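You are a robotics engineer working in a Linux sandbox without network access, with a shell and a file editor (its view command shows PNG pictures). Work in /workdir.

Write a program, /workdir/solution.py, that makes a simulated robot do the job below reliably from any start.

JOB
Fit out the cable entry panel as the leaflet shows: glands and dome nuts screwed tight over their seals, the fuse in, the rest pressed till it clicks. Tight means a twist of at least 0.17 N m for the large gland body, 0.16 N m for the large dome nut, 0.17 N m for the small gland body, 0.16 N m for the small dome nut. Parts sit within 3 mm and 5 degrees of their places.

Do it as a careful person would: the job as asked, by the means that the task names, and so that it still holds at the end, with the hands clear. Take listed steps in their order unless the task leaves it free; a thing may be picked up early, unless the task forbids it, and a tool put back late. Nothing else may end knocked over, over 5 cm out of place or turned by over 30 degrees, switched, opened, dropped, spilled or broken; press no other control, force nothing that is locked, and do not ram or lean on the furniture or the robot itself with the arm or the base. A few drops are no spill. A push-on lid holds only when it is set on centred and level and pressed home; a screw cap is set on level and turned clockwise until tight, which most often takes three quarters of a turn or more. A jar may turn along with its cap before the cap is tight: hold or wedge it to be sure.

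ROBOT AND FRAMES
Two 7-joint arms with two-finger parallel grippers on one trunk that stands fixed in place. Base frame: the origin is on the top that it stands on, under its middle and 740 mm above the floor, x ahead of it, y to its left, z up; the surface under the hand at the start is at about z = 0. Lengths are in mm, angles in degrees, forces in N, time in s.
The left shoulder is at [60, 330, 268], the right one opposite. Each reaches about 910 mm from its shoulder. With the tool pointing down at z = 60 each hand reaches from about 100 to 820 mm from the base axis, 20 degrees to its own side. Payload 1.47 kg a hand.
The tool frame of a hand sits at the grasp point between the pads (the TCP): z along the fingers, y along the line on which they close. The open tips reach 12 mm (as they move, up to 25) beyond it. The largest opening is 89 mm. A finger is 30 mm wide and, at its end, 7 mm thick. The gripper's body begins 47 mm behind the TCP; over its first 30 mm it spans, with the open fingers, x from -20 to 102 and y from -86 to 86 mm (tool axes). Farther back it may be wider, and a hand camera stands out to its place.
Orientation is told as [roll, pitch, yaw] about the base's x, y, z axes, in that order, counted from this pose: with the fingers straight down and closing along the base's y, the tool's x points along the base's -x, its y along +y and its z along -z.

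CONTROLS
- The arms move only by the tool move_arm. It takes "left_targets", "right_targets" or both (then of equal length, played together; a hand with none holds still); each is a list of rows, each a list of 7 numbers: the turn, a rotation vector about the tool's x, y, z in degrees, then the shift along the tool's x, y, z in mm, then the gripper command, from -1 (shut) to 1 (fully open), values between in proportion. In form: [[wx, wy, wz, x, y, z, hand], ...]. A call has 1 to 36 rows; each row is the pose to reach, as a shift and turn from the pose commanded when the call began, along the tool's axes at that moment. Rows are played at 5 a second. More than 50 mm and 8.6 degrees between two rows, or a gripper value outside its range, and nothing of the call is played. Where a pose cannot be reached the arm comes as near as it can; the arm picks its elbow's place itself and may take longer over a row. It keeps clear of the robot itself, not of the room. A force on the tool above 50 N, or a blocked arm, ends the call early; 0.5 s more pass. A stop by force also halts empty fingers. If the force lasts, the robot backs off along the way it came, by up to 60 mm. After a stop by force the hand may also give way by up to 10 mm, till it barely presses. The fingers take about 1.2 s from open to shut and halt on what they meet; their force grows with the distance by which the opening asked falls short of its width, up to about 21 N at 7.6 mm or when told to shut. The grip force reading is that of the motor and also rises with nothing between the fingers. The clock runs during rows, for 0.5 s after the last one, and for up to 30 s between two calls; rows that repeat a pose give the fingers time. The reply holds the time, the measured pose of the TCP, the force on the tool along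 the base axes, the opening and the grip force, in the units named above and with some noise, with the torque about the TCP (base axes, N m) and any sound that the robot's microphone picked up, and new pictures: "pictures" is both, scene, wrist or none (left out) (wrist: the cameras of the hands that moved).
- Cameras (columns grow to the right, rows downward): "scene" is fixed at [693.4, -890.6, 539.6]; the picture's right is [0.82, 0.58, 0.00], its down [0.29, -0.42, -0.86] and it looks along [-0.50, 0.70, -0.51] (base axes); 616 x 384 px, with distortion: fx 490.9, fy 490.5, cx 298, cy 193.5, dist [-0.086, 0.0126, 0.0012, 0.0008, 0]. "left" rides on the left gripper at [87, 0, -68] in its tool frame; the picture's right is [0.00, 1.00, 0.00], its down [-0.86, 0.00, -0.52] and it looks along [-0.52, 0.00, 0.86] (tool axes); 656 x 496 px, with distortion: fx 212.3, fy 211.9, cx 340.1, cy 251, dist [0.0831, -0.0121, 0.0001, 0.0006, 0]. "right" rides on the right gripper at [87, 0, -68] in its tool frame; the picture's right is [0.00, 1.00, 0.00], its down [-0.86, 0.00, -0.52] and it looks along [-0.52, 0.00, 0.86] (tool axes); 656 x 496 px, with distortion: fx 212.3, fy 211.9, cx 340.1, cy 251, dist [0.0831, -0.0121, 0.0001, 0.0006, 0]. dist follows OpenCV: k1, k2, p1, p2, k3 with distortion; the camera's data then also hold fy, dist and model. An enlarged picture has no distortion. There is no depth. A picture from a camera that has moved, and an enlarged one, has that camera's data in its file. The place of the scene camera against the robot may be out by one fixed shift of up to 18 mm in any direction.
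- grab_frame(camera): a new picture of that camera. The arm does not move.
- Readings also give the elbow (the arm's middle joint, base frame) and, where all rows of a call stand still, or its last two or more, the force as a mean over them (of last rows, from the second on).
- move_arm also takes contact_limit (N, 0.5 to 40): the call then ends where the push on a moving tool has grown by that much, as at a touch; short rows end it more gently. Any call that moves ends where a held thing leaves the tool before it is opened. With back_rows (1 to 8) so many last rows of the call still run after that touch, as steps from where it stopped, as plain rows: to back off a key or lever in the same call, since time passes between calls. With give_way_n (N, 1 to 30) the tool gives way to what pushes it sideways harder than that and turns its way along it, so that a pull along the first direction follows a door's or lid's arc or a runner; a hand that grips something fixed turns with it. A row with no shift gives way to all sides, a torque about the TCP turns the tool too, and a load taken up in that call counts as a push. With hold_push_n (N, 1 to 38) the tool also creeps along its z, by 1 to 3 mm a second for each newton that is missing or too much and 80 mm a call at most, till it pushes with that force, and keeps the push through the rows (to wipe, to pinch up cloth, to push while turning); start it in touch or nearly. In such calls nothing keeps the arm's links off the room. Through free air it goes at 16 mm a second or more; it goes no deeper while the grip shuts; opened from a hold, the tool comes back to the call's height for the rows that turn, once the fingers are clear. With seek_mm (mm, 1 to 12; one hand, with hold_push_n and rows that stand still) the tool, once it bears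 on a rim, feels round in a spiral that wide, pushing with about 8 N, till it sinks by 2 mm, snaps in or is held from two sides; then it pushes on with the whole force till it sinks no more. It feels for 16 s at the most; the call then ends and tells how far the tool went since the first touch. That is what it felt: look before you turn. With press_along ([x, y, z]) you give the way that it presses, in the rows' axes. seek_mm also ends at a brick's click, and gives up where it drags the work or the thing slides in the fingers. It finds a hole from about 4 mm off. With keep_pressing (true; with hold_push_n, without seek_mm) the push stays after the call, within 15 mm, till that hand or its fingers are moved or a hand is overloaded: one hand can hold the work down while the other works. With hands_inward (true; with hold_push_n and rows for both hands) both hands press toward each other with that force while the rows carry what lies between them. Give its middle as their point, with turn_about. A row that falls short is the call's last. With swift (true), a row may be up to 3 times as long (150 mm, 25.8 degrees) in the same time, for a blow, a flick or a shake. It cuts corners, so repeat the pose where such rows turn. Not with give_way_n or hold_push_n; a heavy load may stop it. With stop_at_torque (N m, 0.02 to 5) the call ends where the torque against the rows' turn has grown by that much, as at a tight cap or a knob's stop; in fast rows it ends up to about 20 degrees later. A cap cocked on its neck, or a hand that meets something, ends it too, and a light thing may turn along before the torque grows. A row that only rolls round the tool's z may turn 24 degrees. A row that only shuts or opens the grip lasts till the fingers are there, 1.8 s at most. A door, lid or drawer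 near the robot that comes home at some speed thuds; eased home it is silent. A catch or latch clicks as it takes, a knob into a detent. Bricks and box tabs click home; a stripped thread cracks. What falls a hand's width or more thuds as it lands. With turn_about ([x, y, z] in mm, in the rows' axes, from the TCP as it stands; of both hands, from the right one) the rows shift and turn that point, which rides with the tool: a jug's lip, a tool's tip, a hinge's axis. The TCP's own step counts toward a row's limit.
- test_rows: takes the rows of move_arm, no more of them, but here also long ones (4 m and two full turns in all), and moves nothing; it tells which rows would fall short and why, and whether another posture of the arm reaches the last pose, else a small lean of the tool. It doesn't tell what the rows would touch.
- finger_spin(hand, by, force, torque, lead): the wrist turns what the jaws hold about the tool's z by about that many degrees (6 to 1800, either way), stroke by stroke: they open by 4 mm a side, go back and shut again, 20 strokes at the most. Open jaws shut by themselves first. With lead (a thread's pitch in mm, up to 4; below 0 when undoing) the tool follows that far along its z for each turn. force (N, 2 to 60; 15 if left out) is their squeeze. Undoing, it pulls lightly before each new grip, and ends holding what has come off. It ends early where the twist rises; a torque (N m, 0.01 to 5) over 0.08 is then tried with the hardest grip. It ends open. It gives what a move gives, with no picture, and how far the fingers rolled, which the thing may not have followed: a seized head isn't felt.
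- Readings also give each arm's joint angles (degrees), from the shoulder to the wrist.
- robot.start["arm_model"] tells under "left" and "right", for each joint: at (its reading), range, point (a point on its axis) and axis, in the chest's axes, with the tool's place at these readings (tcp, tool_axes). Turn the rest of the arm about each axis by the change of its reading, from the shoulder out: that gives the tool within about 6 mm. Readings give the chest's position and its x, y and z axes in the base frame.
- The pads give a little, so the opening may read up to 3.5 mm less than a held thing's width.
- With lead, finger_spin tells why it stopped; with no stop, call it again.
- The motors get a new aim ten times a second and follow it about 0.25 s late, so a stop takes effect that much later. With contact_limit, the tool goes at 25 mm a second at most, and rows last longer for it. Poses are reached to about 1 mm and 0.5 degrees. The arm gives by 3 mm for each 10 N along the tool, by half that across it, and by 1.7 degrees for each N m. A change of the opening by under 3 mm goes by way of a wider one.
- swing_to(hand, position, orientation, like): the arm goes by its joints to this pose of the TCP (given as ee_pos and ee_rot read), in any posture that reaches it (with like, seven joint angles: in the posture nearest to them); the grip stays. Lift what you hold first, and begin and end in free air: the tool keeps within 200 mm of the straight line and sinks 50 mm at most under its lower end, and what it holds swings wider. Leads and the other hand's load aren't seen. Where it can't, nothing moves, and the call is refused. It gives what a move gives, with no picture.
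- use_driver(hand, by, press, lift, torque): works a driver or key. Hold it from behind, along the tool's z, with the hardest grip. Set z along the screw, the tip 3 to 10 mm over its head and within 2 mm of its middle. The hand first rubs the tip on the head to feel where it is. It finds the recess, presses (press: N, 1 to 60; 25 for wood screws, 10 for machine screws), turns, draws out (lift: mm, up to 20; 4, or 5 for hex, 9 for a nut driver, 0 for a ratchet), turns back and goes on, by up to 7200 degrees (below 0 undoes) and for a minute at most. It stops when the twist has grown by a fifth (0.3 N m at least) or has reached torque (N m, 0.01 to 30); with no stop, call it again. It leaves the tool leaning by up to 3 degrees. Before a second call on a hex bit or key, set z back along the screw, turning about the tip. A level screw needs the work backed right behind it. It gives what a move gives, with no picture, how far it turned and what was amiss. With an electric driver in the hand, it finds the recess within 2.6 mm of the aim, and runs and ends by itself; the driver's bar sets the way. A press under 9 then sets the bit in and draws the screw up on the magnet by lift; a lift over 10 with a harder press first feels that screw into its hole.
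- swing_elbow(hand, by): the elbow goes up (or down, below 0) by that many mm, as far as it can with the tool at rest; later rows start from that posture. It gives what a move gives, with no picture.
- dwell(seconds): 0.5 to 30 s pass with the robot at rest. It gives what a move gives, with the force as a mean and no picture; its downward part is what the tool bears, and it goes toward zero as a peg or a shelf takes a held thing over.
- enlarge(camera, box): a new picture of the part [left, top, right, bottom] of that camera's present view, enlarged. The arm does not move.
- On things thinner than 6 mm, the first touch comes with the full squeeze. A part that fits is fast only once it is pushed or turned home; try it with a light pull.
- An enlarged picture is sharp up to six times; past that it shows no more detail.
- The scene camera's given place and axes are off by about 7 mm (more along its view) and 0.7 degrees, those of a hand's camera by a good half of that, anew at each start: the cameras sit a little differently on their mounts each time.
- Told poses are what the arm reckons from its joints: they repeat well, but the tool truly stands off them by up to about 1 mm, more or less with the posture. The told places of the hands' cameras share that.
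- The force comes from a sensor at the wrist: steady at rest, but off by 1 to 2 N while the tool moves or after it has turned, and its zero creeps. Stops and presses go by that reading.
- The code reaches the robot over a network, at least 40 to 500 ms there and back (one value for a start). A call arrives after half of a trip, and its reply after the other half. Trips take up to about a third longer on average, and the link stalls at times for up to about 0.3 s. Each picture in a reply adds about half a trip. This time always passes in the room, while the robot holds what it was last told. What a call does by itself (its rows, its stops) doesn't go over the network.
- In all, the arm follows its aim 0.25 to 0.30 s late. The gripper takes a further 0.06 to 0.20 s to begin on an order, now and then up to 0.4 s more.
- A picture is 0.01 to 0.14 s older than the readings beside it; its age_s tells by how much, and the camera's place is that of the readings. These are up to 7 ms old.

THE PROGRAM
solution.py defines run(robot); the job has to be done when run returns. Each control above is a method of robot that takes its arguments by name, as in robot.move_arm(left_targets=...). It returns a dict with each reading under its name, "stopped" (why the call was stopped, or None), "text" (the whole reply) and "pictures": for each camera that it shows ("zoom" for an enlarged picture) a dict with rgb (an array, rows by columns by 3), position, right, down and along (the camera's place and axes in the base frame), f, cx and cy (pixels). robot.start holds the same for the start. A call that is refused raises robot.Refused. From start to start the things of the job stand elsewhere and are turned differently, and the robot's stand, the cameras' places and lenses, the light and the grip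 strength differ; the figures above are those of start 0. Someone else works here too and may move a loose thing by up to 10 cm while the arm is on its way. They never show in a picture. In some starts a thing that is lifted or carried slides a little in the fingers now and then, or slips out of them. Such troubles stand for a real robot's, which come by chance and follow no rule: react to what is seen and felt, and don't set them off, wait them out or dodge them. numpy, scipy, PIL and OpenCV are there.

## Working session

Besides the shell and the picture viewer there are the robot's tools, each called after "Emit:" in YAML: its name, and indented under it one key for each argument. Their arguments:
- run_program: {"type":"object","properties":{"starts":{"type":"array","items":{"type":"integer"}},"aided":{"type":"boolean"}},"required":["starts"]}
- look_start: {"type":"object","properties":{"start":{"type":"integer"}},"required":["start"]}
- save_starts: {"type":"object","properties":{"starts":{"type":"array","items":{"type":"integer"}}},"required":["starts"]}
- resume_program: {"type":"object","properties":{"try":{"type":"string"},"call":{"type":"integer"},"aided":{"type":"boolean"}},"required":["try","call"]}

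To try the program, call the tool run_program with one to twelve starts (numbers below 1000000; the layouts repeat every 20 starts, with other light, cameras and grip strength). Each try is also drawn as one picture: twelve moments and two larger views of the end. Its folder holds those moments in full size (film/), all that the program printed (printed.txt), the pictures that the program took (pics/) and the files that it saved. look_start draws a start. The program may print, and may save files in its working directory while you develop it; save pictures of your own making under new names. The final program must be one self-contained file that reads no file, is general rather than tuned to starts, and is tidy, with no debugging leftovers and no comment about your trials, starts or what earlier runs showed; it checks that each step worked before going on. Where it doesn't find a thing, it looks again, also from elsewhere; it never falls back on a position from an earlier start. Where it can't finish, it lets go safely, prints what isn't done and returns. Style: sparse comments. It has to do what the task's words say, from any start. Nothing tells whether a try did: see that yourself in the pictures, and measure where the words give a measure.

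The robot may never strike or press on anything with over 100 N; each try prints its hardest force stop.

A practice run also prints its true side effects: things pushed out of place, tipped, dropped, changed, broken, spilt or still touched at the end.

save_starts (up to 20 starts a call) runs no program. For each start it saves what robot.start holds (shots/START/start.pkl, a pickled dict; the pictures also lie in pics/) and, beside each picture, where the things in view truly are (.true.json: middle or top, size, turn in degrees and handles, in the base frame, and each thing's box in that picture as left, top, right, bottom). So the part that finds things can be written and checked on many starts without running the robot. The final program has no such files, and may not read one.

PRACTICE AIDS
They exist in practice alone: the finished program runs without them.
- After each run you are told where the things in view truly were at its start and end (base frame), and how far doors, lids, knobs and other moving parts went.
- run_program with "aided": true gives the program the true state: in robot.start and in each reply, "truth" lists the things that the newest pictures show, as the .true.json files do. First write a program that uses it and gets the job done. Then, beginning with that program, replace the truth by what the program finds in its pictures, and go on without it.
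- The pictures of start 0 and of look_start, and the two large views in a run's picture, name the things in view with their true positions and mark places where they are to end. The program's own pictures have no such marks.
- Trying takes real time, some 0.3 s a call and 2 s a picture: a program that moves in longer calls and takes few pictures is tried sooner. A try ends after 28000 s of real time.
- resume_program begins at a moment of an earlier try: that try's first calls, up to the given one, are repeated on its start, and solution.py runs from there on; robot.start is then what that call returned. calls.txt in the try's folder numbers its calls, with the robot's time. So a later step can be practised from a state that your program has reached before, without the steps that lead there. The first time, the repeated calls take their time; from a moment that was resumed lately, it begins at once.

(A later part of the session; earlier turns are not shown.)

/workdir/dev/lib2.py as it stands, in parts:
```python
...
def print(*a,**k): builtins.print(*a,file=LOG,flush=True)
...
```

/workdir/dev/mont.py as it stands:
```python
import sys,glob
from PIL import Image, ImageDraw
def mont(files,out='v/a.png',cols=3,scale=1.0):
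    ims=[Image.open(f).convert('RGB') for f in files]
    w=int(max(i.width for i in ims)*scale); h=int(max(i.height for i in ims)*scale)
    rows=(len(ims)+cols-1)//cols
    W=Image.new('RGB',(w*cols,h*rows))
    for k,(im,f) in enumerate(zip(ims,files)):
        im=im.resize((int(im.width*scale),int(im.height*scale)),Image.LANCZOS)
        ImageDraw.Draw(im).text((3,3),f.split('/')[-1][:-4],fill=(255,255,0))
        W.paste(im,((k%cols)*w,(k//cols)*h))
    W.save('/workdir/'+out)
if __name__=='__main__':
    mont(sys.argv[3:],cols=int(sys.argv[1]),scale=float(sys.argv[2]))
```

```bash
cd /workdir; python3 -c "
import json,pickle
for s in (10,30,50,70,0,20,1,21):
    T={}
    for c in ['scene','left','right']:
        for t in json.load(open(f'shots/{s}/pics/000_{c}.true.json'))['things']: T[t['name']]=t
    d=pickle.load(open(f'shots/{s}/start.pkl','rb'))
    print(s,d['left_ee_pos'],d['pictures']['scene']['position'],d['pictures']['scene']['f'],d['pictures']['left']['f'],d['pictures']['left']['rgb'].shape,len(T),[(T[n]['centre'],T[n]['yaw']) for n in ('leaflet','large gland body','white grommet')])
"
```

```text
10 [349.2, 401.1, 350.7] [203.6 962.8 515.8] 490.9 212.3 (496, 656, 3) 14 [([561.0, -20.0, 133.0], -126.0), ([293.0, 322.0, 16.0], -117.0), ([182.0, -159.0, 9.0], -104.0)]
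30 [362.1, 413.0, 312.0] [455.8 973.7 480.5] 490.9 212.3 (496, 656, 3) 14 [([561.0, -20.0, 133.0], -126.0), ([293.0, 322.0, 16.0], -117.0), ([182.0, -159.0, 9.0], -104.0)]
50 [418.3, 473.1, 362.0] [ 240.2 1010.2  449.3] 490.9 212.3 (496, 656, 3) 14 [([561.0, -20.0, 133.0], -126.0), ([293.0, 322.0, 16.0], -117.0), ([182.0, -159.0, 9.0], -104.0)]
70 [438.4, 411.6, 300.4] [546.5 945.1 477.8] 484.7 212.3 (496, 656, 3) 14 [([561.0, -20.0, 133.0], -126.0), ([293.0, 322.0, 16.0], -117.0), ([182.0, -159.0, 9.0], -104.0)]
0 [389.2, -42.9, 305.6] [ 693.4 -890.6  539.6] 490.9 212.3 (496, 656, 3) 13 [([488.0, 20.0, 133.0], -42.0), ([21.0, -151.0, 16.0], -25.0), ([386.0, -410.0, 9.0], -35.0)]
20 [458.8, -60.9, 235.0] [ 749.7 -879.2  455.2] 490.9 212.3 (496, 656, 3) 13 [([488.0, 20.0, 133.0], -42.0), ([21.0, -151.0, 16.0], -25.0), ([386.0, -410.0, 9.0], -35.0)]
1 [433.4, 472.2, 269.7] [654.3 927.1 372.7] 490.5 212.3 (496, 656, 3) 13 [([553.0, -17.0, 133.0], -130.0), ([389.0, 447.0, 16.0], -116.0), ([118.0, -87.0, 9.0], -117.0)]
21 [397.7, 454.7, 322.5] [686.4 899.4 395.5] 484.1 212.3 (496, 656, 3) 13 [([553.0, -17.0, 133.0], -130.0), ([389.0, 447.0, 16.0], -116.0), ([118.0, -87.0, 9.0], -117.0)]
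```

Emit:
run_program:
  starts: [10,30]
  aided: true

```text
start 10: the program ran to its end; ended at 213 s after 123 calls; force stops 1, the hardest at 50 N; side effects: none; picture: runs/012_start10/film.png
truly, at the start (base frame, mm): red gland seal middle [442.0, 122.0, 11.0], turned -152.0 degrees; blue gland seal middle [474.0, 359.0, 11.0], turned -150.0 degrees; fuse middle [268.0, -44.0, 20.0], turned -156.0 degrees; large gland body middle [293.0, 322.0, 16.0], turned -117.0 degrees; large dome nut middle [473.0, 199.0, 11.0], turned -79.0 degrees; small gland body middle [461.0, 302.0, 16.0], turned -128.0 degrees; small dome nut middle [575.0, 349.0, 11.0], turned -87.0 degrees; mains inlet middle [141.0, 28.0, 14.0], turned -74.0 degrees; green indicator middle [231.0, -60.0, 22.0], turned -156.0 degrees; white grommet middle [182.0, -159.0, 9.0], turned -104.0 degrees; fuse holder middle [304.0, -28.0, 20.0], turned -156.0 degrees; fuse cap middle [170.0, -80.0, 7.0], turned -158.0 degrees; leaflet middle [561.0, -20.0, 133.0], turned -126.0 degrees; parts block middle [268.0, -44.0, 8.0], turned -156.0 degrees
truly, at the end (base frame, mm): red gland seal middle [442.0, 122.0, 11.0], turned -152.0 degrees; blue gland seal middle [474.0, 359.0, 11.0], turned -150.0 degrees; fuse middle [263.0, 101.0, 53.0], turned 53.0 degrees; large gland body middle [293.0, 322.0, 16.0], turned -117.0 degrees; large dome nut middle [473.0, 199.0, 11.0], turned -79.0 degrees; small gland body middle [461.0, 302.0, 16.0], turned -128.0 degrees; small dome nut middle [575.0, 349.0, 11.0], turned -87.0 degrees; mains inlet middle [143.0, 27.0, 14.0], turned -75.0 degrees; green indicator middle [284.0, 86.0, 43.0], turned -135.0 degrees; white grommet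 middle [209.0, 85.0, 47.0], turned -127.0 degrees; fuse holder middle [249.0, 122.0, 41.0], turned -135.0 degrees; fuse cap middle [249.0, 122.0, 63.0], turned -92.0 degrees; parts block middle [268.0, -43.0, 8.0], turned -156.0 degrees; leaflet middle [561.0, -20.0, 133.0], turned -126.0 degrees

start 30: the program crashed; ended at 267 s after 90 calls; force stops 0; side effects: none; picture: runs/012_start30/film.png
truly, at the start (base frame, mm): red gland seal middle [442.0, 122.0, 11.0], turned -152.0 degrees; blue gland seal middle [474.0, 359.0, 11.0], turned -150.0 degrees; fuse middle [268.0, -44.0, 20.0], turned -156.0 degrees; large gland body middle [293.0, 322.0, 16.0], turned -117.0 degrees; large dome nut middle [473.0, 199.0, 11.0], turned -79.0 degrees; small gland body middle [461.0, 302.0, 16.0], turned -128.0 degrees; small dome nut middle [575.0, 349.0, 11.0], turned -87.0 degrees; mains inlet middle [141.0, 28.0, 14.0], turned -74.0 degrees; green indicator middle [231.0, -60.0, 22.0], turned -156.0 degrees; white grommet middle [182.0, -159.0, 9.0], turned -104.0 degrees; fuse holder middle [304.0, -28.0, 20.0], turned -156.0 degrees; fuse cap middle [170.0, -80.0, 7.0], turned -158.0 degrees; leaflet middle [561.0, -20.0, 133.0], turned -126.0 degrees; parts block middle [268.0, -44.0, 8.0], turned -156.0 degrees
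truly, at the end (base frame, mm): red gland seal middle [442.0, 122.0, 11.0], turned -152.0 degrees; blue gland seal middle [474.0, 359.0, 11.0], turned -150.0 degrees; fuse middle [268.0, -44.0, 20.0], turned -156.0 degrees; large gland body middle [354.0, 190.0, 53.0], turned -126.0 degrees; large dome nut middle [473.0, 199.0, 11.0], turned -79.0 degrees; small gland body middle [307.0, 143.0, 54.0], turned 9.0 degrees; small dome nut middle [575.0, 349.0, 11.0], turned -87.0 degrees; mains inlet middle [141.0, 28.0, 14.0], turned -74.0 degrees; green indicator middle [231.0, -60.0, 22.0], turned -156.0 degrees; white grommet middle [182.0, -159.0, 9.0], turned -104.0 degrees; fuse holder middle [304.0, -28.0, 20.0], turned -156.0 degrees; fuse cap middle [170.0, -80.0, 7.0], turned -158.0 degrees; parts block middle [268.0, -44.0, 8.0], turned -156.0 degrees; leaflet middle [561.0, -20.0, 133.0], turned -126.0 degrees
Traceback (most recent call last):
  File "solution.py", line 165, in run
    else: threads(b,T,q,sc)
          ~~~~~~~^^^^^^^^^^
  File "solution.py", line 147, in threads
    r=roll(b,h,H,zz,zz-1.25,y0,y0-300,-1,23,stop_at_torque=0.15); zz-=1.25; b.tr(n)
  File "solution.py", line 126, in roll
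    r=b.call(h,'move_arm',**{h+'_targets':rows},pictures='none',**kw); print('    q',r[h+'_joint angles'],r.get(h+" joints allow a turn about the tool's z of"))
  File "solution.py", line 73, in call
    return super().call(h,name,**kw)
           ~~~~~~~~~~~~^^^^^^^^^^^^^
  File "solution.py", line 30, in call
    r=s.upd(getattr(s.r,name)(**kw)); s.say(h,name,{k:v for k,v in kw.items() if 'targets' not in k},r); return r
            ~~~~~~~~~~~~~~~~~^^^^^^
Refused: row 1 steps farther than a row can; nothing moved
```

```bash
cd /workdir; cat > dev/short.py <<'E'
import sys,re
o=''
for l in open(sys.argv[1]):
    l=l.rstrip()
    l=re.sub(r"'stops so far[^']*',? ?",'',l).replace('[]','').replace('stopped in row','STOP').replace(': the force on the tool changed by as much','').replace(' (left hand)','').replace('.0,',',').replace('.0]',']')
    if l.startswith('go') and 'STOP' not in l and "['" not in l: continue
    l=re.sub(r'^go \[[^]]*\] >','go',l).replace(', ',',').replace('move_arm ','').replace('hold_push_n','push')
    if 'TRUTH' in l: o+=' |T'+l[l.find('('):]; continue
    if l.startswith('foot'): o+=' foot %.1f'%float(l[5:]); continue
    if l.startswith('    q'): o+=' q7'+l.split(',')[6]; continue
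    print(o); o=l[:330]
print(o)
E
python3 dev/short.py runs/011_start10/log.txt
```

```text
Traceback (most recent call last):
  File "/workdir/dev/short.py", line 3, in <module>
    for l in open(sys.argv[1]):
             ~~~~^^^^^^^^^^^^^
FileNotFoundError: [Errno 2] No such file or directory: 'runs/011_start10/log.txt'
```

```bash
cd /workdir; python3 dev/short.py runs/012_start10/log.txt; python3 dev/mont.py 6 0.5 runs/012_start10/pics/*_zoom.png
```

```text
fit 0.0 -1.8134937491475295e-16
===== green indicator |T([231,-60,107],-156,1,[89,126]) |T([285,88,67],-135,0,[49,85])
go 20.5 [284.5,86.8,86.7] [-0.2,0.2,-135.3] F [-0.7,-0.2,0.2] M [0,-0.02,0.01] o 22.0 28.3 STOP 8 foot 43.6 |T([285,87,62],-135,0,[44,80])
{'push': 8,'seek_mm': 2} > 24.3 [283.6,86.8,70.4] [-0.3,-0.1,-134.8] F [-0.4,-0.6,0.6] M [0.03,-0.01,0.01] o 22.0 27.9 STOP 5: it sank and bears again,or is held from ['the left tool went since the first touch: [-1,0,-16.3]'] foot 27.3 |T([284,87,45],-135,0,[27,64])
{'push': 14} > 25.9 [283.7,86.7,70.3] [-0.3,-0.1,-134.8] F [-5.7,4.8,14.2] M [-0.02,-0.03,0.03] o 22.0 27.8 foot 27.2 |T([284,87,45],-135,0,[27,63])
{'push': 20} > 27.6 [283.7,86.7,70.3] [-0.2,-0.1,-134.8] F [-8.4,7.4,21] M [0,-0.06,0] o 22.0 28.2 foot 27.2 |T([284,87,45],-135,0,[27,63])
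{'push': 27} > 29.2 [283.7,86.7,70.3] [-0.2,0,-134.8] F [-10.7,10.4,27.9] M [0.02,-0.02,0] o 22.0 27.9 foot 27.2 |T([284,87,45],-135,0,[27,63])
{'push': 35} > 30.9 [283.7,86.7,70.3] [-0.2,0,-134.8] F [-13.8,13.7,35.2] M [0.01,-0.07,0.02] o 22.0 27.7 foot 27.2 |T([284,87,45],-135,0,[27,63]) |T([284,87,45],-135,0,[27,63])
go 34.7 [283.1,87.7,80.6] [0,-0.1,-134.9] F [0.3,-0.9,0.5] M [0.11,0.06,0.02] o 32.3 0.1 STOP 2: the held thing left the tool; the comman ['heard: snap'] |T([284,86,43],-135,0,[25,61])
===== mains inlet
go 39.6 [141.3,29.1,71.3] [-0.2,0.5,-74] F [-1.9,0.1,-1] M [0.01,0.06,0.02] o 42.0 0.1 STOP 2
go 40.7 [145.6,28.2,58.7] [1.1,-0.7,-73.3] F [-10.5,-3.8,-1.2] M [-0.01,0.21,-0.05] o 45.6 0.0 STOP 1: the force on the tool passed its limit a  |T([143,27,14],-75,0,[0,27]) |T([143,27,14],-75,0,[0,27]) foot 15.7 |T([143,27,14],-75,0,[0,27])
{'push': 8,'seek_mm': 2} > 72.1 [250,52.2,69.2] [0,0.4,-133.7] F [-6.3,-0.8,10.7] M [0.04,0.05,0.04] o 0.0 23.0  ['the left tool went since the first touch: [0,1.5,0]',] foot 10.5 |T([143,27,14],-75,0,[0,27])
{'push': 14} > 73.8 [250.2,52.3,69.2] [-0.1,0.4,-134.3] F [-7.2,0.6,14] M [0.12,0.06,0.06] o 0.0 22.5   foot 10.5 |T([143,27,14],-75,0,[0,27])
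{'push': 20} > 75.5 [250.2,52.3,69.1] [-0.2,0.5,-134.3] F [-9.6,2.8,20.7] M [0.21,0.05,0.07] o 0.0 22.9   foot 10.4 |T([143,27,14],-75,0,[0,27])
{'push': 27} > 77.1 [250.3,52.2,69.1] [-0.3,0.6,-134.3] F [-11.7,5.9,27.4] M [0.28,0.02,0.09] o 0.0 22.7   foot 10.4 |T([143,27,14],-75,0,[0,27])
{'push': 35} > 78.8 [250.3,52.1,69.1] [-0.4,0.8,-134.2] F [-13.3,8.8,34.2] M [0.39,0.02,0.11] o 0.0 22.6   foot 10.4 |T([143,27,14],-75,0,[0,27]) |T([143,27,14],-75,0,[0,27])
go 82.1 [250.5,52,88] [0.5,-0.2,-134.5] F [0.6,-1.3,1.7] M [0.11,0.1,0] o 37.9 0.1 STOP 2: the held thing left the tool; the comman  |T([143,27,14],-75,0,[0,27])
===== fuse holder |T([304,-27,105],-156,2,[89,121]) |T([251,124,65],-136,2,[49,81])
go 96.6 [249.7,123.5,90] [-0.1,0.2,-134.9] F [0.3,-0.1,0.6] M [0.03,0.04,0] o 20.0 27.6 STOP 6  foot 45.2 |T([251,124,61],-136,2,[45,76])
{'push': 8,'seek_mm': 2} > 103.0 [247.9,121.7,70.2] [0,-0.4,-135] F [-0.2,-0.2,0.8] M [0.04,0,0] o 20.0 27.9 STOP 5: it sank and bears again,or is held from ['the left tool went since the first touch: [-2.1,-1.6,-19.6]',] foot 25.4 |T([249,122,41],-136,1,[25,57])
{'push': 14} > 104.6 [248.1,121.6,70.1] [-0.1,-0.2,-135] F [-4.6,3.7,13] M [0.15,0,0.05] o 20.0 27.9   foot 25.3 |T([249,122,41],-135,1,[25,56])
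{'push': 20} > 106.3 [248.1,121.5,70.1] [-0.1,-0.2,-135] F [-6.8,5.9,19.1] M [0.16,-0.01,0.04] o 20.0 27.9   foot 25.3 |T([249,122,41],-135,1,[25,56])
{'push': 27} > 107.9 [248.1,121.5,70.1] [-0.1,-0.2,-135] F [-8.8,8.1,25.4] M [0.17,0.03,0.06] o 20.0 28.3   foot 25.3 |T([249,122,41],-136,1,[25,56])
{'push': 35} > 109.6 [248.1,121.5,70.1] [-0.1,-0.1,-135] F [-11.9,11.3,34.9] M [0.27,0.06,0.04] o 20.0 27.5   foot 25.3 |T([249,122,41],-136,1,[25,56]) |T([249,122,41],-136,1,[25,56])
go 113.5 [249.1,121.7,88.1] [0,-0.2,-135] F [0.5,-0.9,0.6] M [0.07,0.09,0] o 30.0 0.0 STOP 2: the held thing left the tool; the comman  |T([249,121,41],-136,0,[25,56])
===== white grommet |T([180,-159,94],-103,2,[85,103]) |T([207,87,57],-128,2,[48,67])
go 131.0 [208.8,86.6,75.8] [0,0.2,-135.1] F [1.7,-0.6,0.3] M [-0.07,-0.04,0] o 30.0 27.7 STOP 10: the force on the tool changed by as muc  foot 43.2 |T([208,86,52],-128,2,[43,61])
{'push': 8,'seek_mm': 2} > 133.4 [209.5,86.2,70] [0.3,0.1,-135.1] F [-0.4,-0.1,1.2] M [0,0.03,0] o 29.5 27.7 STOP 5: it sank and bears again,or is held from ['the left tool went since the first touch: [0,0.4,-0.8]',] foot 37.4 |T([209,85,47],-128,0,[38,55])
{'push': 14} > 135.1 [209.8,85.8,69.9] [0.2,0.1,-135.2] F [-3.3,4.7,12.9] M [0.08,0.16,-0.03] o 29.5 28.6  ['heard: snap',] foot 37.3 |T([209,85,47],-128,0,[38,55])
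{'push': 20} > 136.8 [209.8,85.8,69.9] [0.1,0.1,-135.3] F [-5.1,7.9,21.9] M [0.19,0.27,-0.05] o 29.5 27.6   foot 37.3 |T([209,85,47],-128,0,[38,55])
{'push': 27} > 138.4 [209.8,85.7,69.9] [0,0.1,-135.3] F [-5.8,9.1,24.9] M [0.22,0.31,-0.05] o 29.5 28.3   foot 37.3 |T([209,85,47],-128,0,[38,55])
{'push': 35} > 140.0 [209.9,85.7,69.8] [-0.1,0,-135.3] F [-8,13.1,34.3] M [0.26,0.34,-0.05] o 29.5 27.6   foot 37.2 |T([209,85,47],-128,0,[38,55]) |T([209,85,47],-128,0,[38,55])
go 142.8 [211.9,83.8,68.2] [0.5,0,-135.3] F [0.3,5.6,24.2] M [0.12,0.17,0] o 42.0 4.7  ['heard: pop',]
go 143.9 [209.2,85.8,88.2] [0.9,0,-135.6] F [-0.4,-1.4,2.1] M [0.13,-0.07,0] o 39.6 0.0 STOP 2: the held thing left the tool; the comman  |T([209,85,47],-127,0,[38,55])
===== fuse |T([269,-44,105],-156,0,[89,121]) |T([250,124,76],-45,0,[60,92])
go 161.5 [250.2,124.2,101] [0.1,0.3,-44.9] F [0,-0.2,0.5] M [0.01,0.03,0] o 6.0 27.0 STOP 6 ['heard: snap',] foot 56.7 |T([250,124,72],-45,1,[56,88])
{'push': 8,'seek_mm': 2} > 178.7 [250.2,124,97.8] [0,0.4,-43.6] F [0.1,-1,8.6] M [-0.06,0.08,-0.01] o 6.0 27.2  ['the left tool went since the first touch: [-0.5,0.3,-3]',] foot 53.5 |T([249,124,72],-32,10,[56,88]) |T([260,106,55],57,116,[44,66])
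===== fuse cap |T([163,-78,92],-157,0,[85,99]) |T([248,124,80],-93,0,[73,87])
go 200.7 [248.2,123.8,82.6] [-0.3,0.2,-46.3] F [-0.3,-2.7,0] M [-0.06,-0.1,-0.01] o 15.5 28.0 STOP 18: the force on the tool changed by as muc  foot 57.1 |T([249,122,64],-93,0,[57,72])
{'push': 8,'seek_mm': 2} > 202.3 [248.1,123,81.6] [-0.2,0,-46.3] F [0.3,-1.3,0.6] M [-0.02,-0.03,-0.01] o 15.5 28.1 STOP 5: it sank and bears again,or is held from ['the left tool went since the first touch: [-0.4,-0.5,-0.8]','heard: snap',] foot 56.1 |T([249,122,63],-93,0,[56,70])
{'push': 14} > 204.0 [248.5,122.6,81.3] [-0.1,0.1,-46.3] F [-3.8,3.1,12.6] M [0.11,0.02,0] o 15.5 27.9  ['heard: pop',] foot 55.8 |T([249,121,63],-92,1,[56,70])
{'push': 20} > 205.7 [248.8,122.4,81.1] [-0.2,0,-46.4] F [-5.8,3.8,20.2] M [0.08,0.12,0.01] o 15.5 28.2   foot 55.6 |T([249,121,63],-92,1,[56,70])
{'push': 27} > 207.3 [248.7,122.4,80.9] [-0.1,-0.1,-46.3] F [-5.7,6.4,25.9] M [0.15,0.09,0] o 15.5 27.9  ['heard: snap',] foot 55.4 |T([249,121,63],-92,1,[56,70])
{'push': 35} > 209.0 [248.8,122.3,80.7] [-0.1,-0.1,-46.3] F [-8.5,9.7,34.5] M [0.14,0.12,-0.01] o 15.5 28.1   foot 55.2 |T([249,121,63],-92,1,[56,70]) |T([249,121,63],-92,1,[56,70])
go 212.9 [248.3,122.3,100.6] [-0.1,-0.4,-45.8] F [0.1,-0.7,0.4] M [0.08,0.01,0.01] o 26.0 0.1 STOP 2: the held thing left the tool; the comman  |T([249,122,63],-92,0,[56,70])
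```

View /workdir/v/a.png

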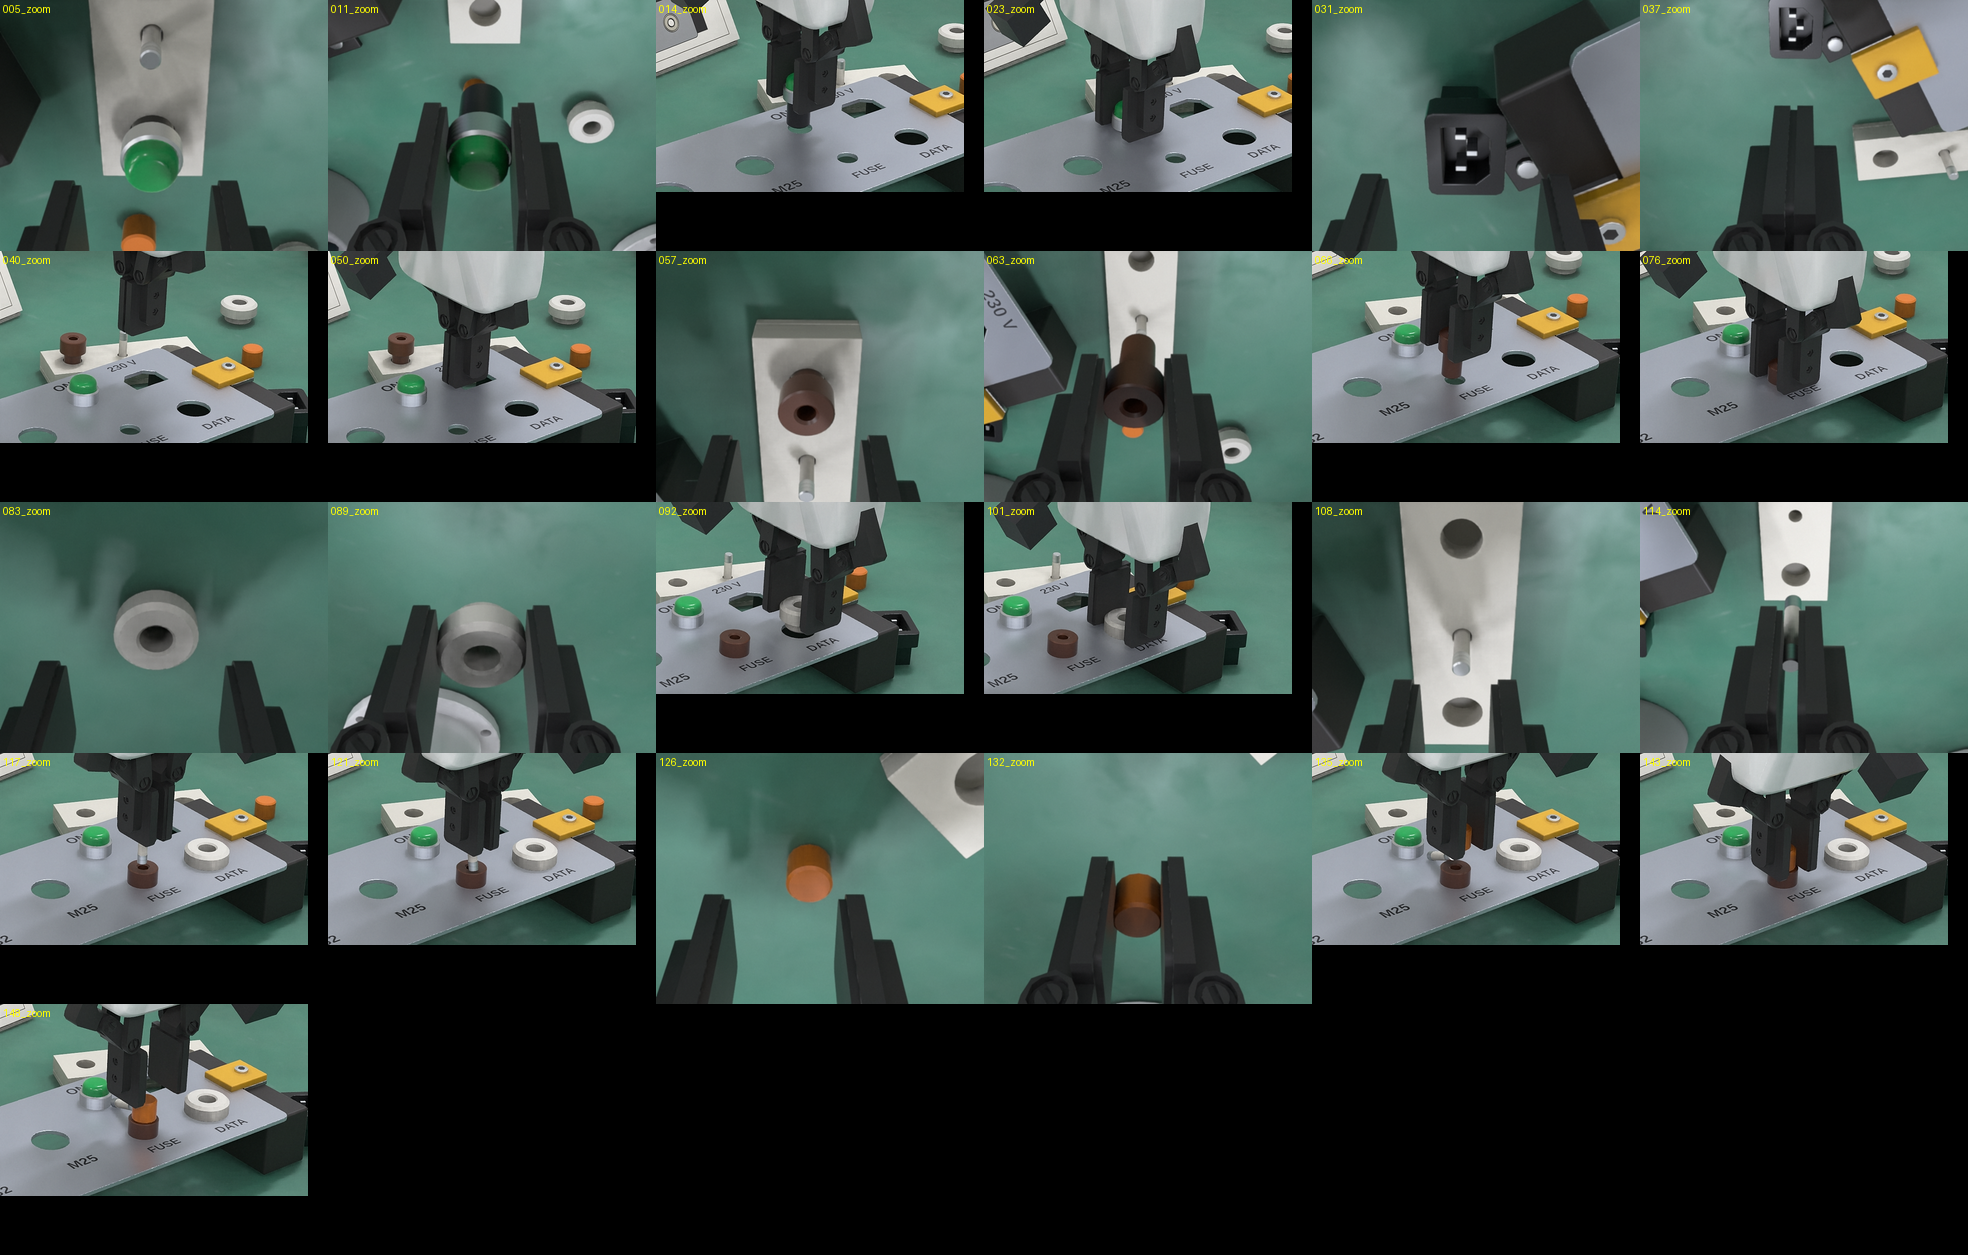

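```bash
cd /workdir
python3 dev/short.py runs/012_start30/log.txt | cut -c1-250
```

```text
fit 0.0 -1.8134937491475295e-16
===== large gland body
go 21.1 [354.2,190.5,77.1] [0,0,-50.2] F [-1.8,-0.6,0.7] M [0.02,0.02,-0.02] o 37.2 27.1 STOP 7 foot 42.6 |T([354,190,58],-50,0,[42,73])
{'push': 8,'seek_mm': 2} > 38.6 [353.6,190.3,76.6] [0.6,-0.9,-48.7] F [0.8,0.2,5.4] M [-0.06,-0.18,0.02] o 37.2 27.7  ['the left tool went since the first touch: [-0.7,0,-0.3]'] foot 42.1 |T([354,190,58],-49,0,[42,74])
{'stop_at_torque': 0.15} > 42.4 [354.3,190.3,75.3] [-0.1,0.1,8.8] F [-0.6,-0.9,5.1] M [-0.18,-0.1,0.04] o 37.2 27.1 q7-147.4] [30 |T([354,190,57],9,0,[41,72])
{} > 48.1 [352.2,191.8,72.2] [-0.5,0.6,-51.3] F [0.3,0.1,-0.3] M [-0.02,0.04,-0.01] o 50.8 0.0 q7140.8] [330 |T([354,190,57],9,0,[41,72])
{'stop_at_torque': 0.15} > 54.4 [351.8,190,71.2] [-0.2,0.4,8.4] F [-1.9,-3.1,-0.1] M [-0.45,-0.17,0.03] o 37.2 27.9 q7-147.6] [30 |T([354,190,55],68,0,[40,71])
{} > 59.8 [352.1,191.4,71.1] [-0.3,0.6,-51.2] F [-0.2,0.2,0.4] M [-0.03,-0.03,0] o 50.8 0.0 q7142.1] [330 |T([354,190,55],68,0,[40,71])
{'stop_at_torque': 0.15} > 65.8 [352.5,190.2,70.1] [-0.1,0.3,8.6] F [-2.5,-4.1,0.3] M [-0.46,-0.22,0.02] o 37.2 27.1 q7-146.9] [30 |T([354,190,54],128,0,[39,70])
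{} > 72.0 [352.4,191.8,69.7] [-0.5,0.7,-51.3] F [0.4,0.2,0.1] M [-0.05,0.06,-0.01] o 50.8 0.2 q7144] [330 |T([354,190,54],128,0,[39,70])
{'stop_at_torque': 0.15} > 77.4 [354.2,188.5,69.8] [0,0.3,88.9] F [1.9,-0.2,0.2] M [0.04,0.03,-0.04] o 37.2 28.1 STOP 12: the torque grew by the amount asked; th q7-67.9] [110 |T([354,190,53],-91,0,[38,69])
{'stop_at_torque': 0.2} > 84.2 [353.1,188.8,69.5] [0,0.1,51.7] F [0.3,-0.5,0.3] M [-0.06,-0.05,-0.11] o 37.2 27.9 STOP 20: the torque grew by the amount asked; th q7-103.8] [70 |T([354,190,53],-128,0,[38,69])
dwell {'seconds': 0.5} > 85.6 [353.1,188.8,69.5] [0,0.1,51.8] F [0,0.1,0.3] M [-0.07,-0.05,-0.08] o 37.2 27.8 |T([354,190,53],-128,0,[38,69])
===== small gland body
go 110.2 [307.4,142.6,77.2] [0,-0.1,-49.9] F [0.5,0.2,0.1] M [-0.05,0.04,0] o 30.4 27.4 STOP 8 foot 42.6 |T([307,143,58],-50,0,[42,73])
{'push': 8,'seek_mm': 2} > 127.5 [307.4,142.5,76.8] [0.1,-0.2,-50.7] F [1.5,1.4,6.3] M [-0.03,-0.04,0.03] o 30.4 27.8  ['the left tool went since the first touch: [0,-0.1,-0.4]'] foot 42.2 |T([307,143,58],-51,0,[42,73])
{'stop_at_torque': 0.15} > 131.3 [307.5,143.2,75.1] [-0.1,-0.1,11.1] F [1.7,1.4,5.9] M [-0.04,0,0.03] o 30.4 27.9 q7-133.2] [50 |T([307,143,57],11,0,[41,72])
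{} > 137.1 [304.9,143.5,71.7] [-0.1,0.3,-48.8] F [-0.3,-0.4,0.3] M [0.06,-0.04,-0.01] o 42.8 0.1 q7147.2] [350 |T([307,143,57],11,0,[41,72])
{'stop_at_torque': 0.15} > 142.4 [305.5,142.6,70.8] [-0.1,0.3,10.7] F [-0.7,-1.9,0.1] M [-0.13,0.03,0.01] o 30.4 27.5 q7-133.3] [50 |T([307,143,55],71,0,[40,71])
{} > 147.7 [305.3,144.1,70.3] [-0.1,0.3,-48.8] F [0.5,-0.2,0] M [0.03,0.08,0] o 42.8 0.1 q7147.6] [350 |T([307,143,55],71,0,[40,71])
{'stop_at_torque': 0.15} > 153.3 [304.8,142.2,69.7] [0,0.2,19.2] F [-1.4,0.3,0.2] M [-0.11,-0.01,-0.04] o 30.4 28.6 STOP 14: the torque grew by the amount asked; th q7-124.9] [60 |T([307,143,54],139,0,[39,70])
{'stop_at_torque': 0.2} > 158.4 [304.9,143.5,70.1] [-0.1,0.4,-20.5] F [-2.3,-1.9,-5.6] M [-0.1,0.04,0.01] o 30.4 9.7 q7-163] [20 |T([307,143,54],100,0,[39,70])
{'stop_at_torque': 0.2} > 163.3 [305.7,144.3,70.8] [0.1,0.4,-60.2] F [-2,2.5,-5.2] M [-0.02,0.06,0.05] o 30.4 9.2 q7-175.1] [20 |T([307,143,54],60,0,[38,69])
{'stop_at_torque': 0.2} > 167.7 [306.5,143.4,72.9] [0,0.6,-89.8] F [-0.3,7.7,0.3] M [0.05,-0.08,0.02] o 30.4 9.0  ['left hand out of reach,approached as far as the arm can: row 17 (row 17: joint 2,7 at its end (1 is at the shoulder); short by 3.0 mm 
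{'stop_at_torque': 0.2} > 170.2 [306.3,142.5,73.4] [0.4,1,-90.7] F [6,8.3,-4.5] M [0.21,-0.05,0.04] o 30.4 9.4  ['left hand out of reach,approached as far as the arm can: row 8 (row 8: joint 2,7 at its end (1 is at the shoulder); short by 3.0 mm and 
dwell {'seconds': 0.5} > 171.6 [306.3,142.4,73.4] [0.4,1,-90.7] F [5.9,8.3,-4.3] M [0.2,-0.06,0.03] o 30.4 9.3
{} > 174.5 [306.4,142,73.6] [0.3,1.7,-90.9] F [7.9,12.6,-7.2] M [0.13,-0.2,0.03] o 30.4 27.0 |T([307,143,54],29,0,[38,69])
{} > 175.9 [306.4,142,73.6] [0.2,1.8,-91] F [8.4,12.7,-6.6] M [0.06,-0.13,0.01] o 30.4 27.0 |T([307,143,54],29,0,[38,69])
{} > 177.2 [306.1,141.7,73.4] [0.3,2,-91.4] F [11.2,14.1,-9.9] M [0.07,-0.07,0.02] o 30.4 26.8 |T([307,143,54],29,0,[38,69])
{} > 178.6 [306.1,141.6,73.5] [0.4,2.2,-91.4] F [11.1,17.3,-9.4] M [0.13,-0.12,0.02] o 30.4 26.6 |T([307,143,54],29,0,[38,69])
{} > 179.9 [306,141.4,73.5] [0.6,2.8,-92] F [17.2,16.8,-12.6] M [0.34,-0.07,-0.05] o 30.4 27.0 |T([307,143,54],28,0,[38,69])
{} > 181.3 [306,141.3,73.5] [0.6,2.9,-91.9] F [16.4,16.7,-12.6] M [0.36,-0.18,0.02] o 30.4 26.4 |T([307,143,54],28,0,[38,69])
{} > 182.6 [306,141.3,74] [0.8,3.2,-92.6] F [19.3,21.6,-15.5] M [0.44,-0.21,0] o 30.4 26.8 |T([307,143,54],27,0,[38,69])
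{} > 184.0 [306,141.2,74.1] [0.8,3.3,-92.9] F [19.1,21.6,-15.7] M [0.39,-0.33,0.02] o 30.4 27.1 |T([307,143,54],27,0,[38,69])
{} > 185.3 [305.6,137.9,76] [1,3.4,-93.5] F [23.2,15.2,-13.7] M [0.28,-0.46,-0.07] o 30.4 27.2 |T([307,143,54],26,0,[38,69])
{} > 186.7 [305.6,137.8,76.1] [1,3.3,-93.5] F [23.7,14.8,-13.6] M [0.29,-0.43,-0.07] o 30.4 27.0 |T([307,143,54],26,0,[38,69])
{} > 188.0 [305.5,136.4,77.3] [1.3,3.5,-94] F [28.4,14.9,-12.7] M [0.19,-0.48,-0.12] o 30.4 27.2 |T([307,143,54],26,0,[38,69])
{} > 189.4 [304,131.4,82] [1.8,3,-94.7] F [27.1,0.1,-2.4] M [-0.01,-0.47,-0.32] o 24.8 13.8 |T([307,143,54],9,0,[38,69]) |T([307,143,54],9,0,[38,69])
go 194.3 [295.2,140.7,136.2] [0.2,2.5,-98.8] F [-0.1,0.3,0.3] M [-0.05,-0.02,0.02] o 42.8 0.1  ['left hand out of reach,approached as far as the arm can: row 1 (row 1: joint 2,7 at its end (1 is at the shoulder); short by 2.0 mm and 4.0 degrees)']
===== red gland seal
go 199.7 [422.1,196,69.7] [1.2,1.9,-61] F [-1.3,2.1,4.4] M [-0.05,0.02,-0.05] o 39.2 0.2 STOP 2
go 201.1 [429.6,166.9,63.3] [1.4,1.9,-72.9] F [-1.6,-0.3,18.3] M [-0.06,0.23,0.06] o 13.2 22.9  ['left hand out of reach,approached as far as the arm can: row 2 (row 2: joint 7 at its end (1 is at the shoulder); short by 9.0 mm and 4.0 degrees)'] foo
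{'push': 8,'seek_mm': 2} > 231.8 [324.2,203.7,80] [1.5,-0.1,-27.9] F [0.2,-1.6,7.5] M [-0.13,-0.16,-0.04] o 0.0 21.2  ['the left tool went since the first touch: [-0.3,1.6,-0.1]'] foot 16.7 |T([442,122,11],-152,0,[0,22]) |T([442,122,11],-152,0,[0,22]
===== large dome nut
go 237.5 [389.7,193.6,127.7] [-0.2,0.2,-77] F [-0.6,0.4,-0.4] M [-0.1,-0.09,0] o 50.8 0.0  ['left hand out of reach,approached as far as the arm can: row 4 (row 4: joint 2,7 at its end (1 is at the shoulder); short by 4.0 mm and 3.0 degrees)']
go 238.6 [389.1,193.1,119.1] [-0.1,0.6,-76.4] F [-0.8,0.9,-0.1] M [-0.17,-0.12,0] o 50.8 0.1  ['left hand out of reach,approached as far as the arm can: row 1 (row 1: joint 2,7 at its end (1 is at the shoulder); short by 17.0 mm and 0.0 degrees)']
go 240.2 [387.7,191.8,110.6] [0.1,1,-76.4] F [0,0.2,0.3] M [-0.03,-0.01,0.01] o 50.8 0.1  ['left hand out of reach,approached as far as the arm can: row 2 (row 2: joint 2,7 at its end (1 is at the shoulder); short by 11.0 mm and 0.0 degrees)'] foot 1
{'push': 8,'seek_mm': 2} > 266.1 [341.7,81.1,173.4] [0.9,0,12.8] F [0.3,0,0.4] M [-0.01,0.05,0.02] o 0.0 23.3 foot 62.9 |T([473,199,11],-79,0,[0,21])
```

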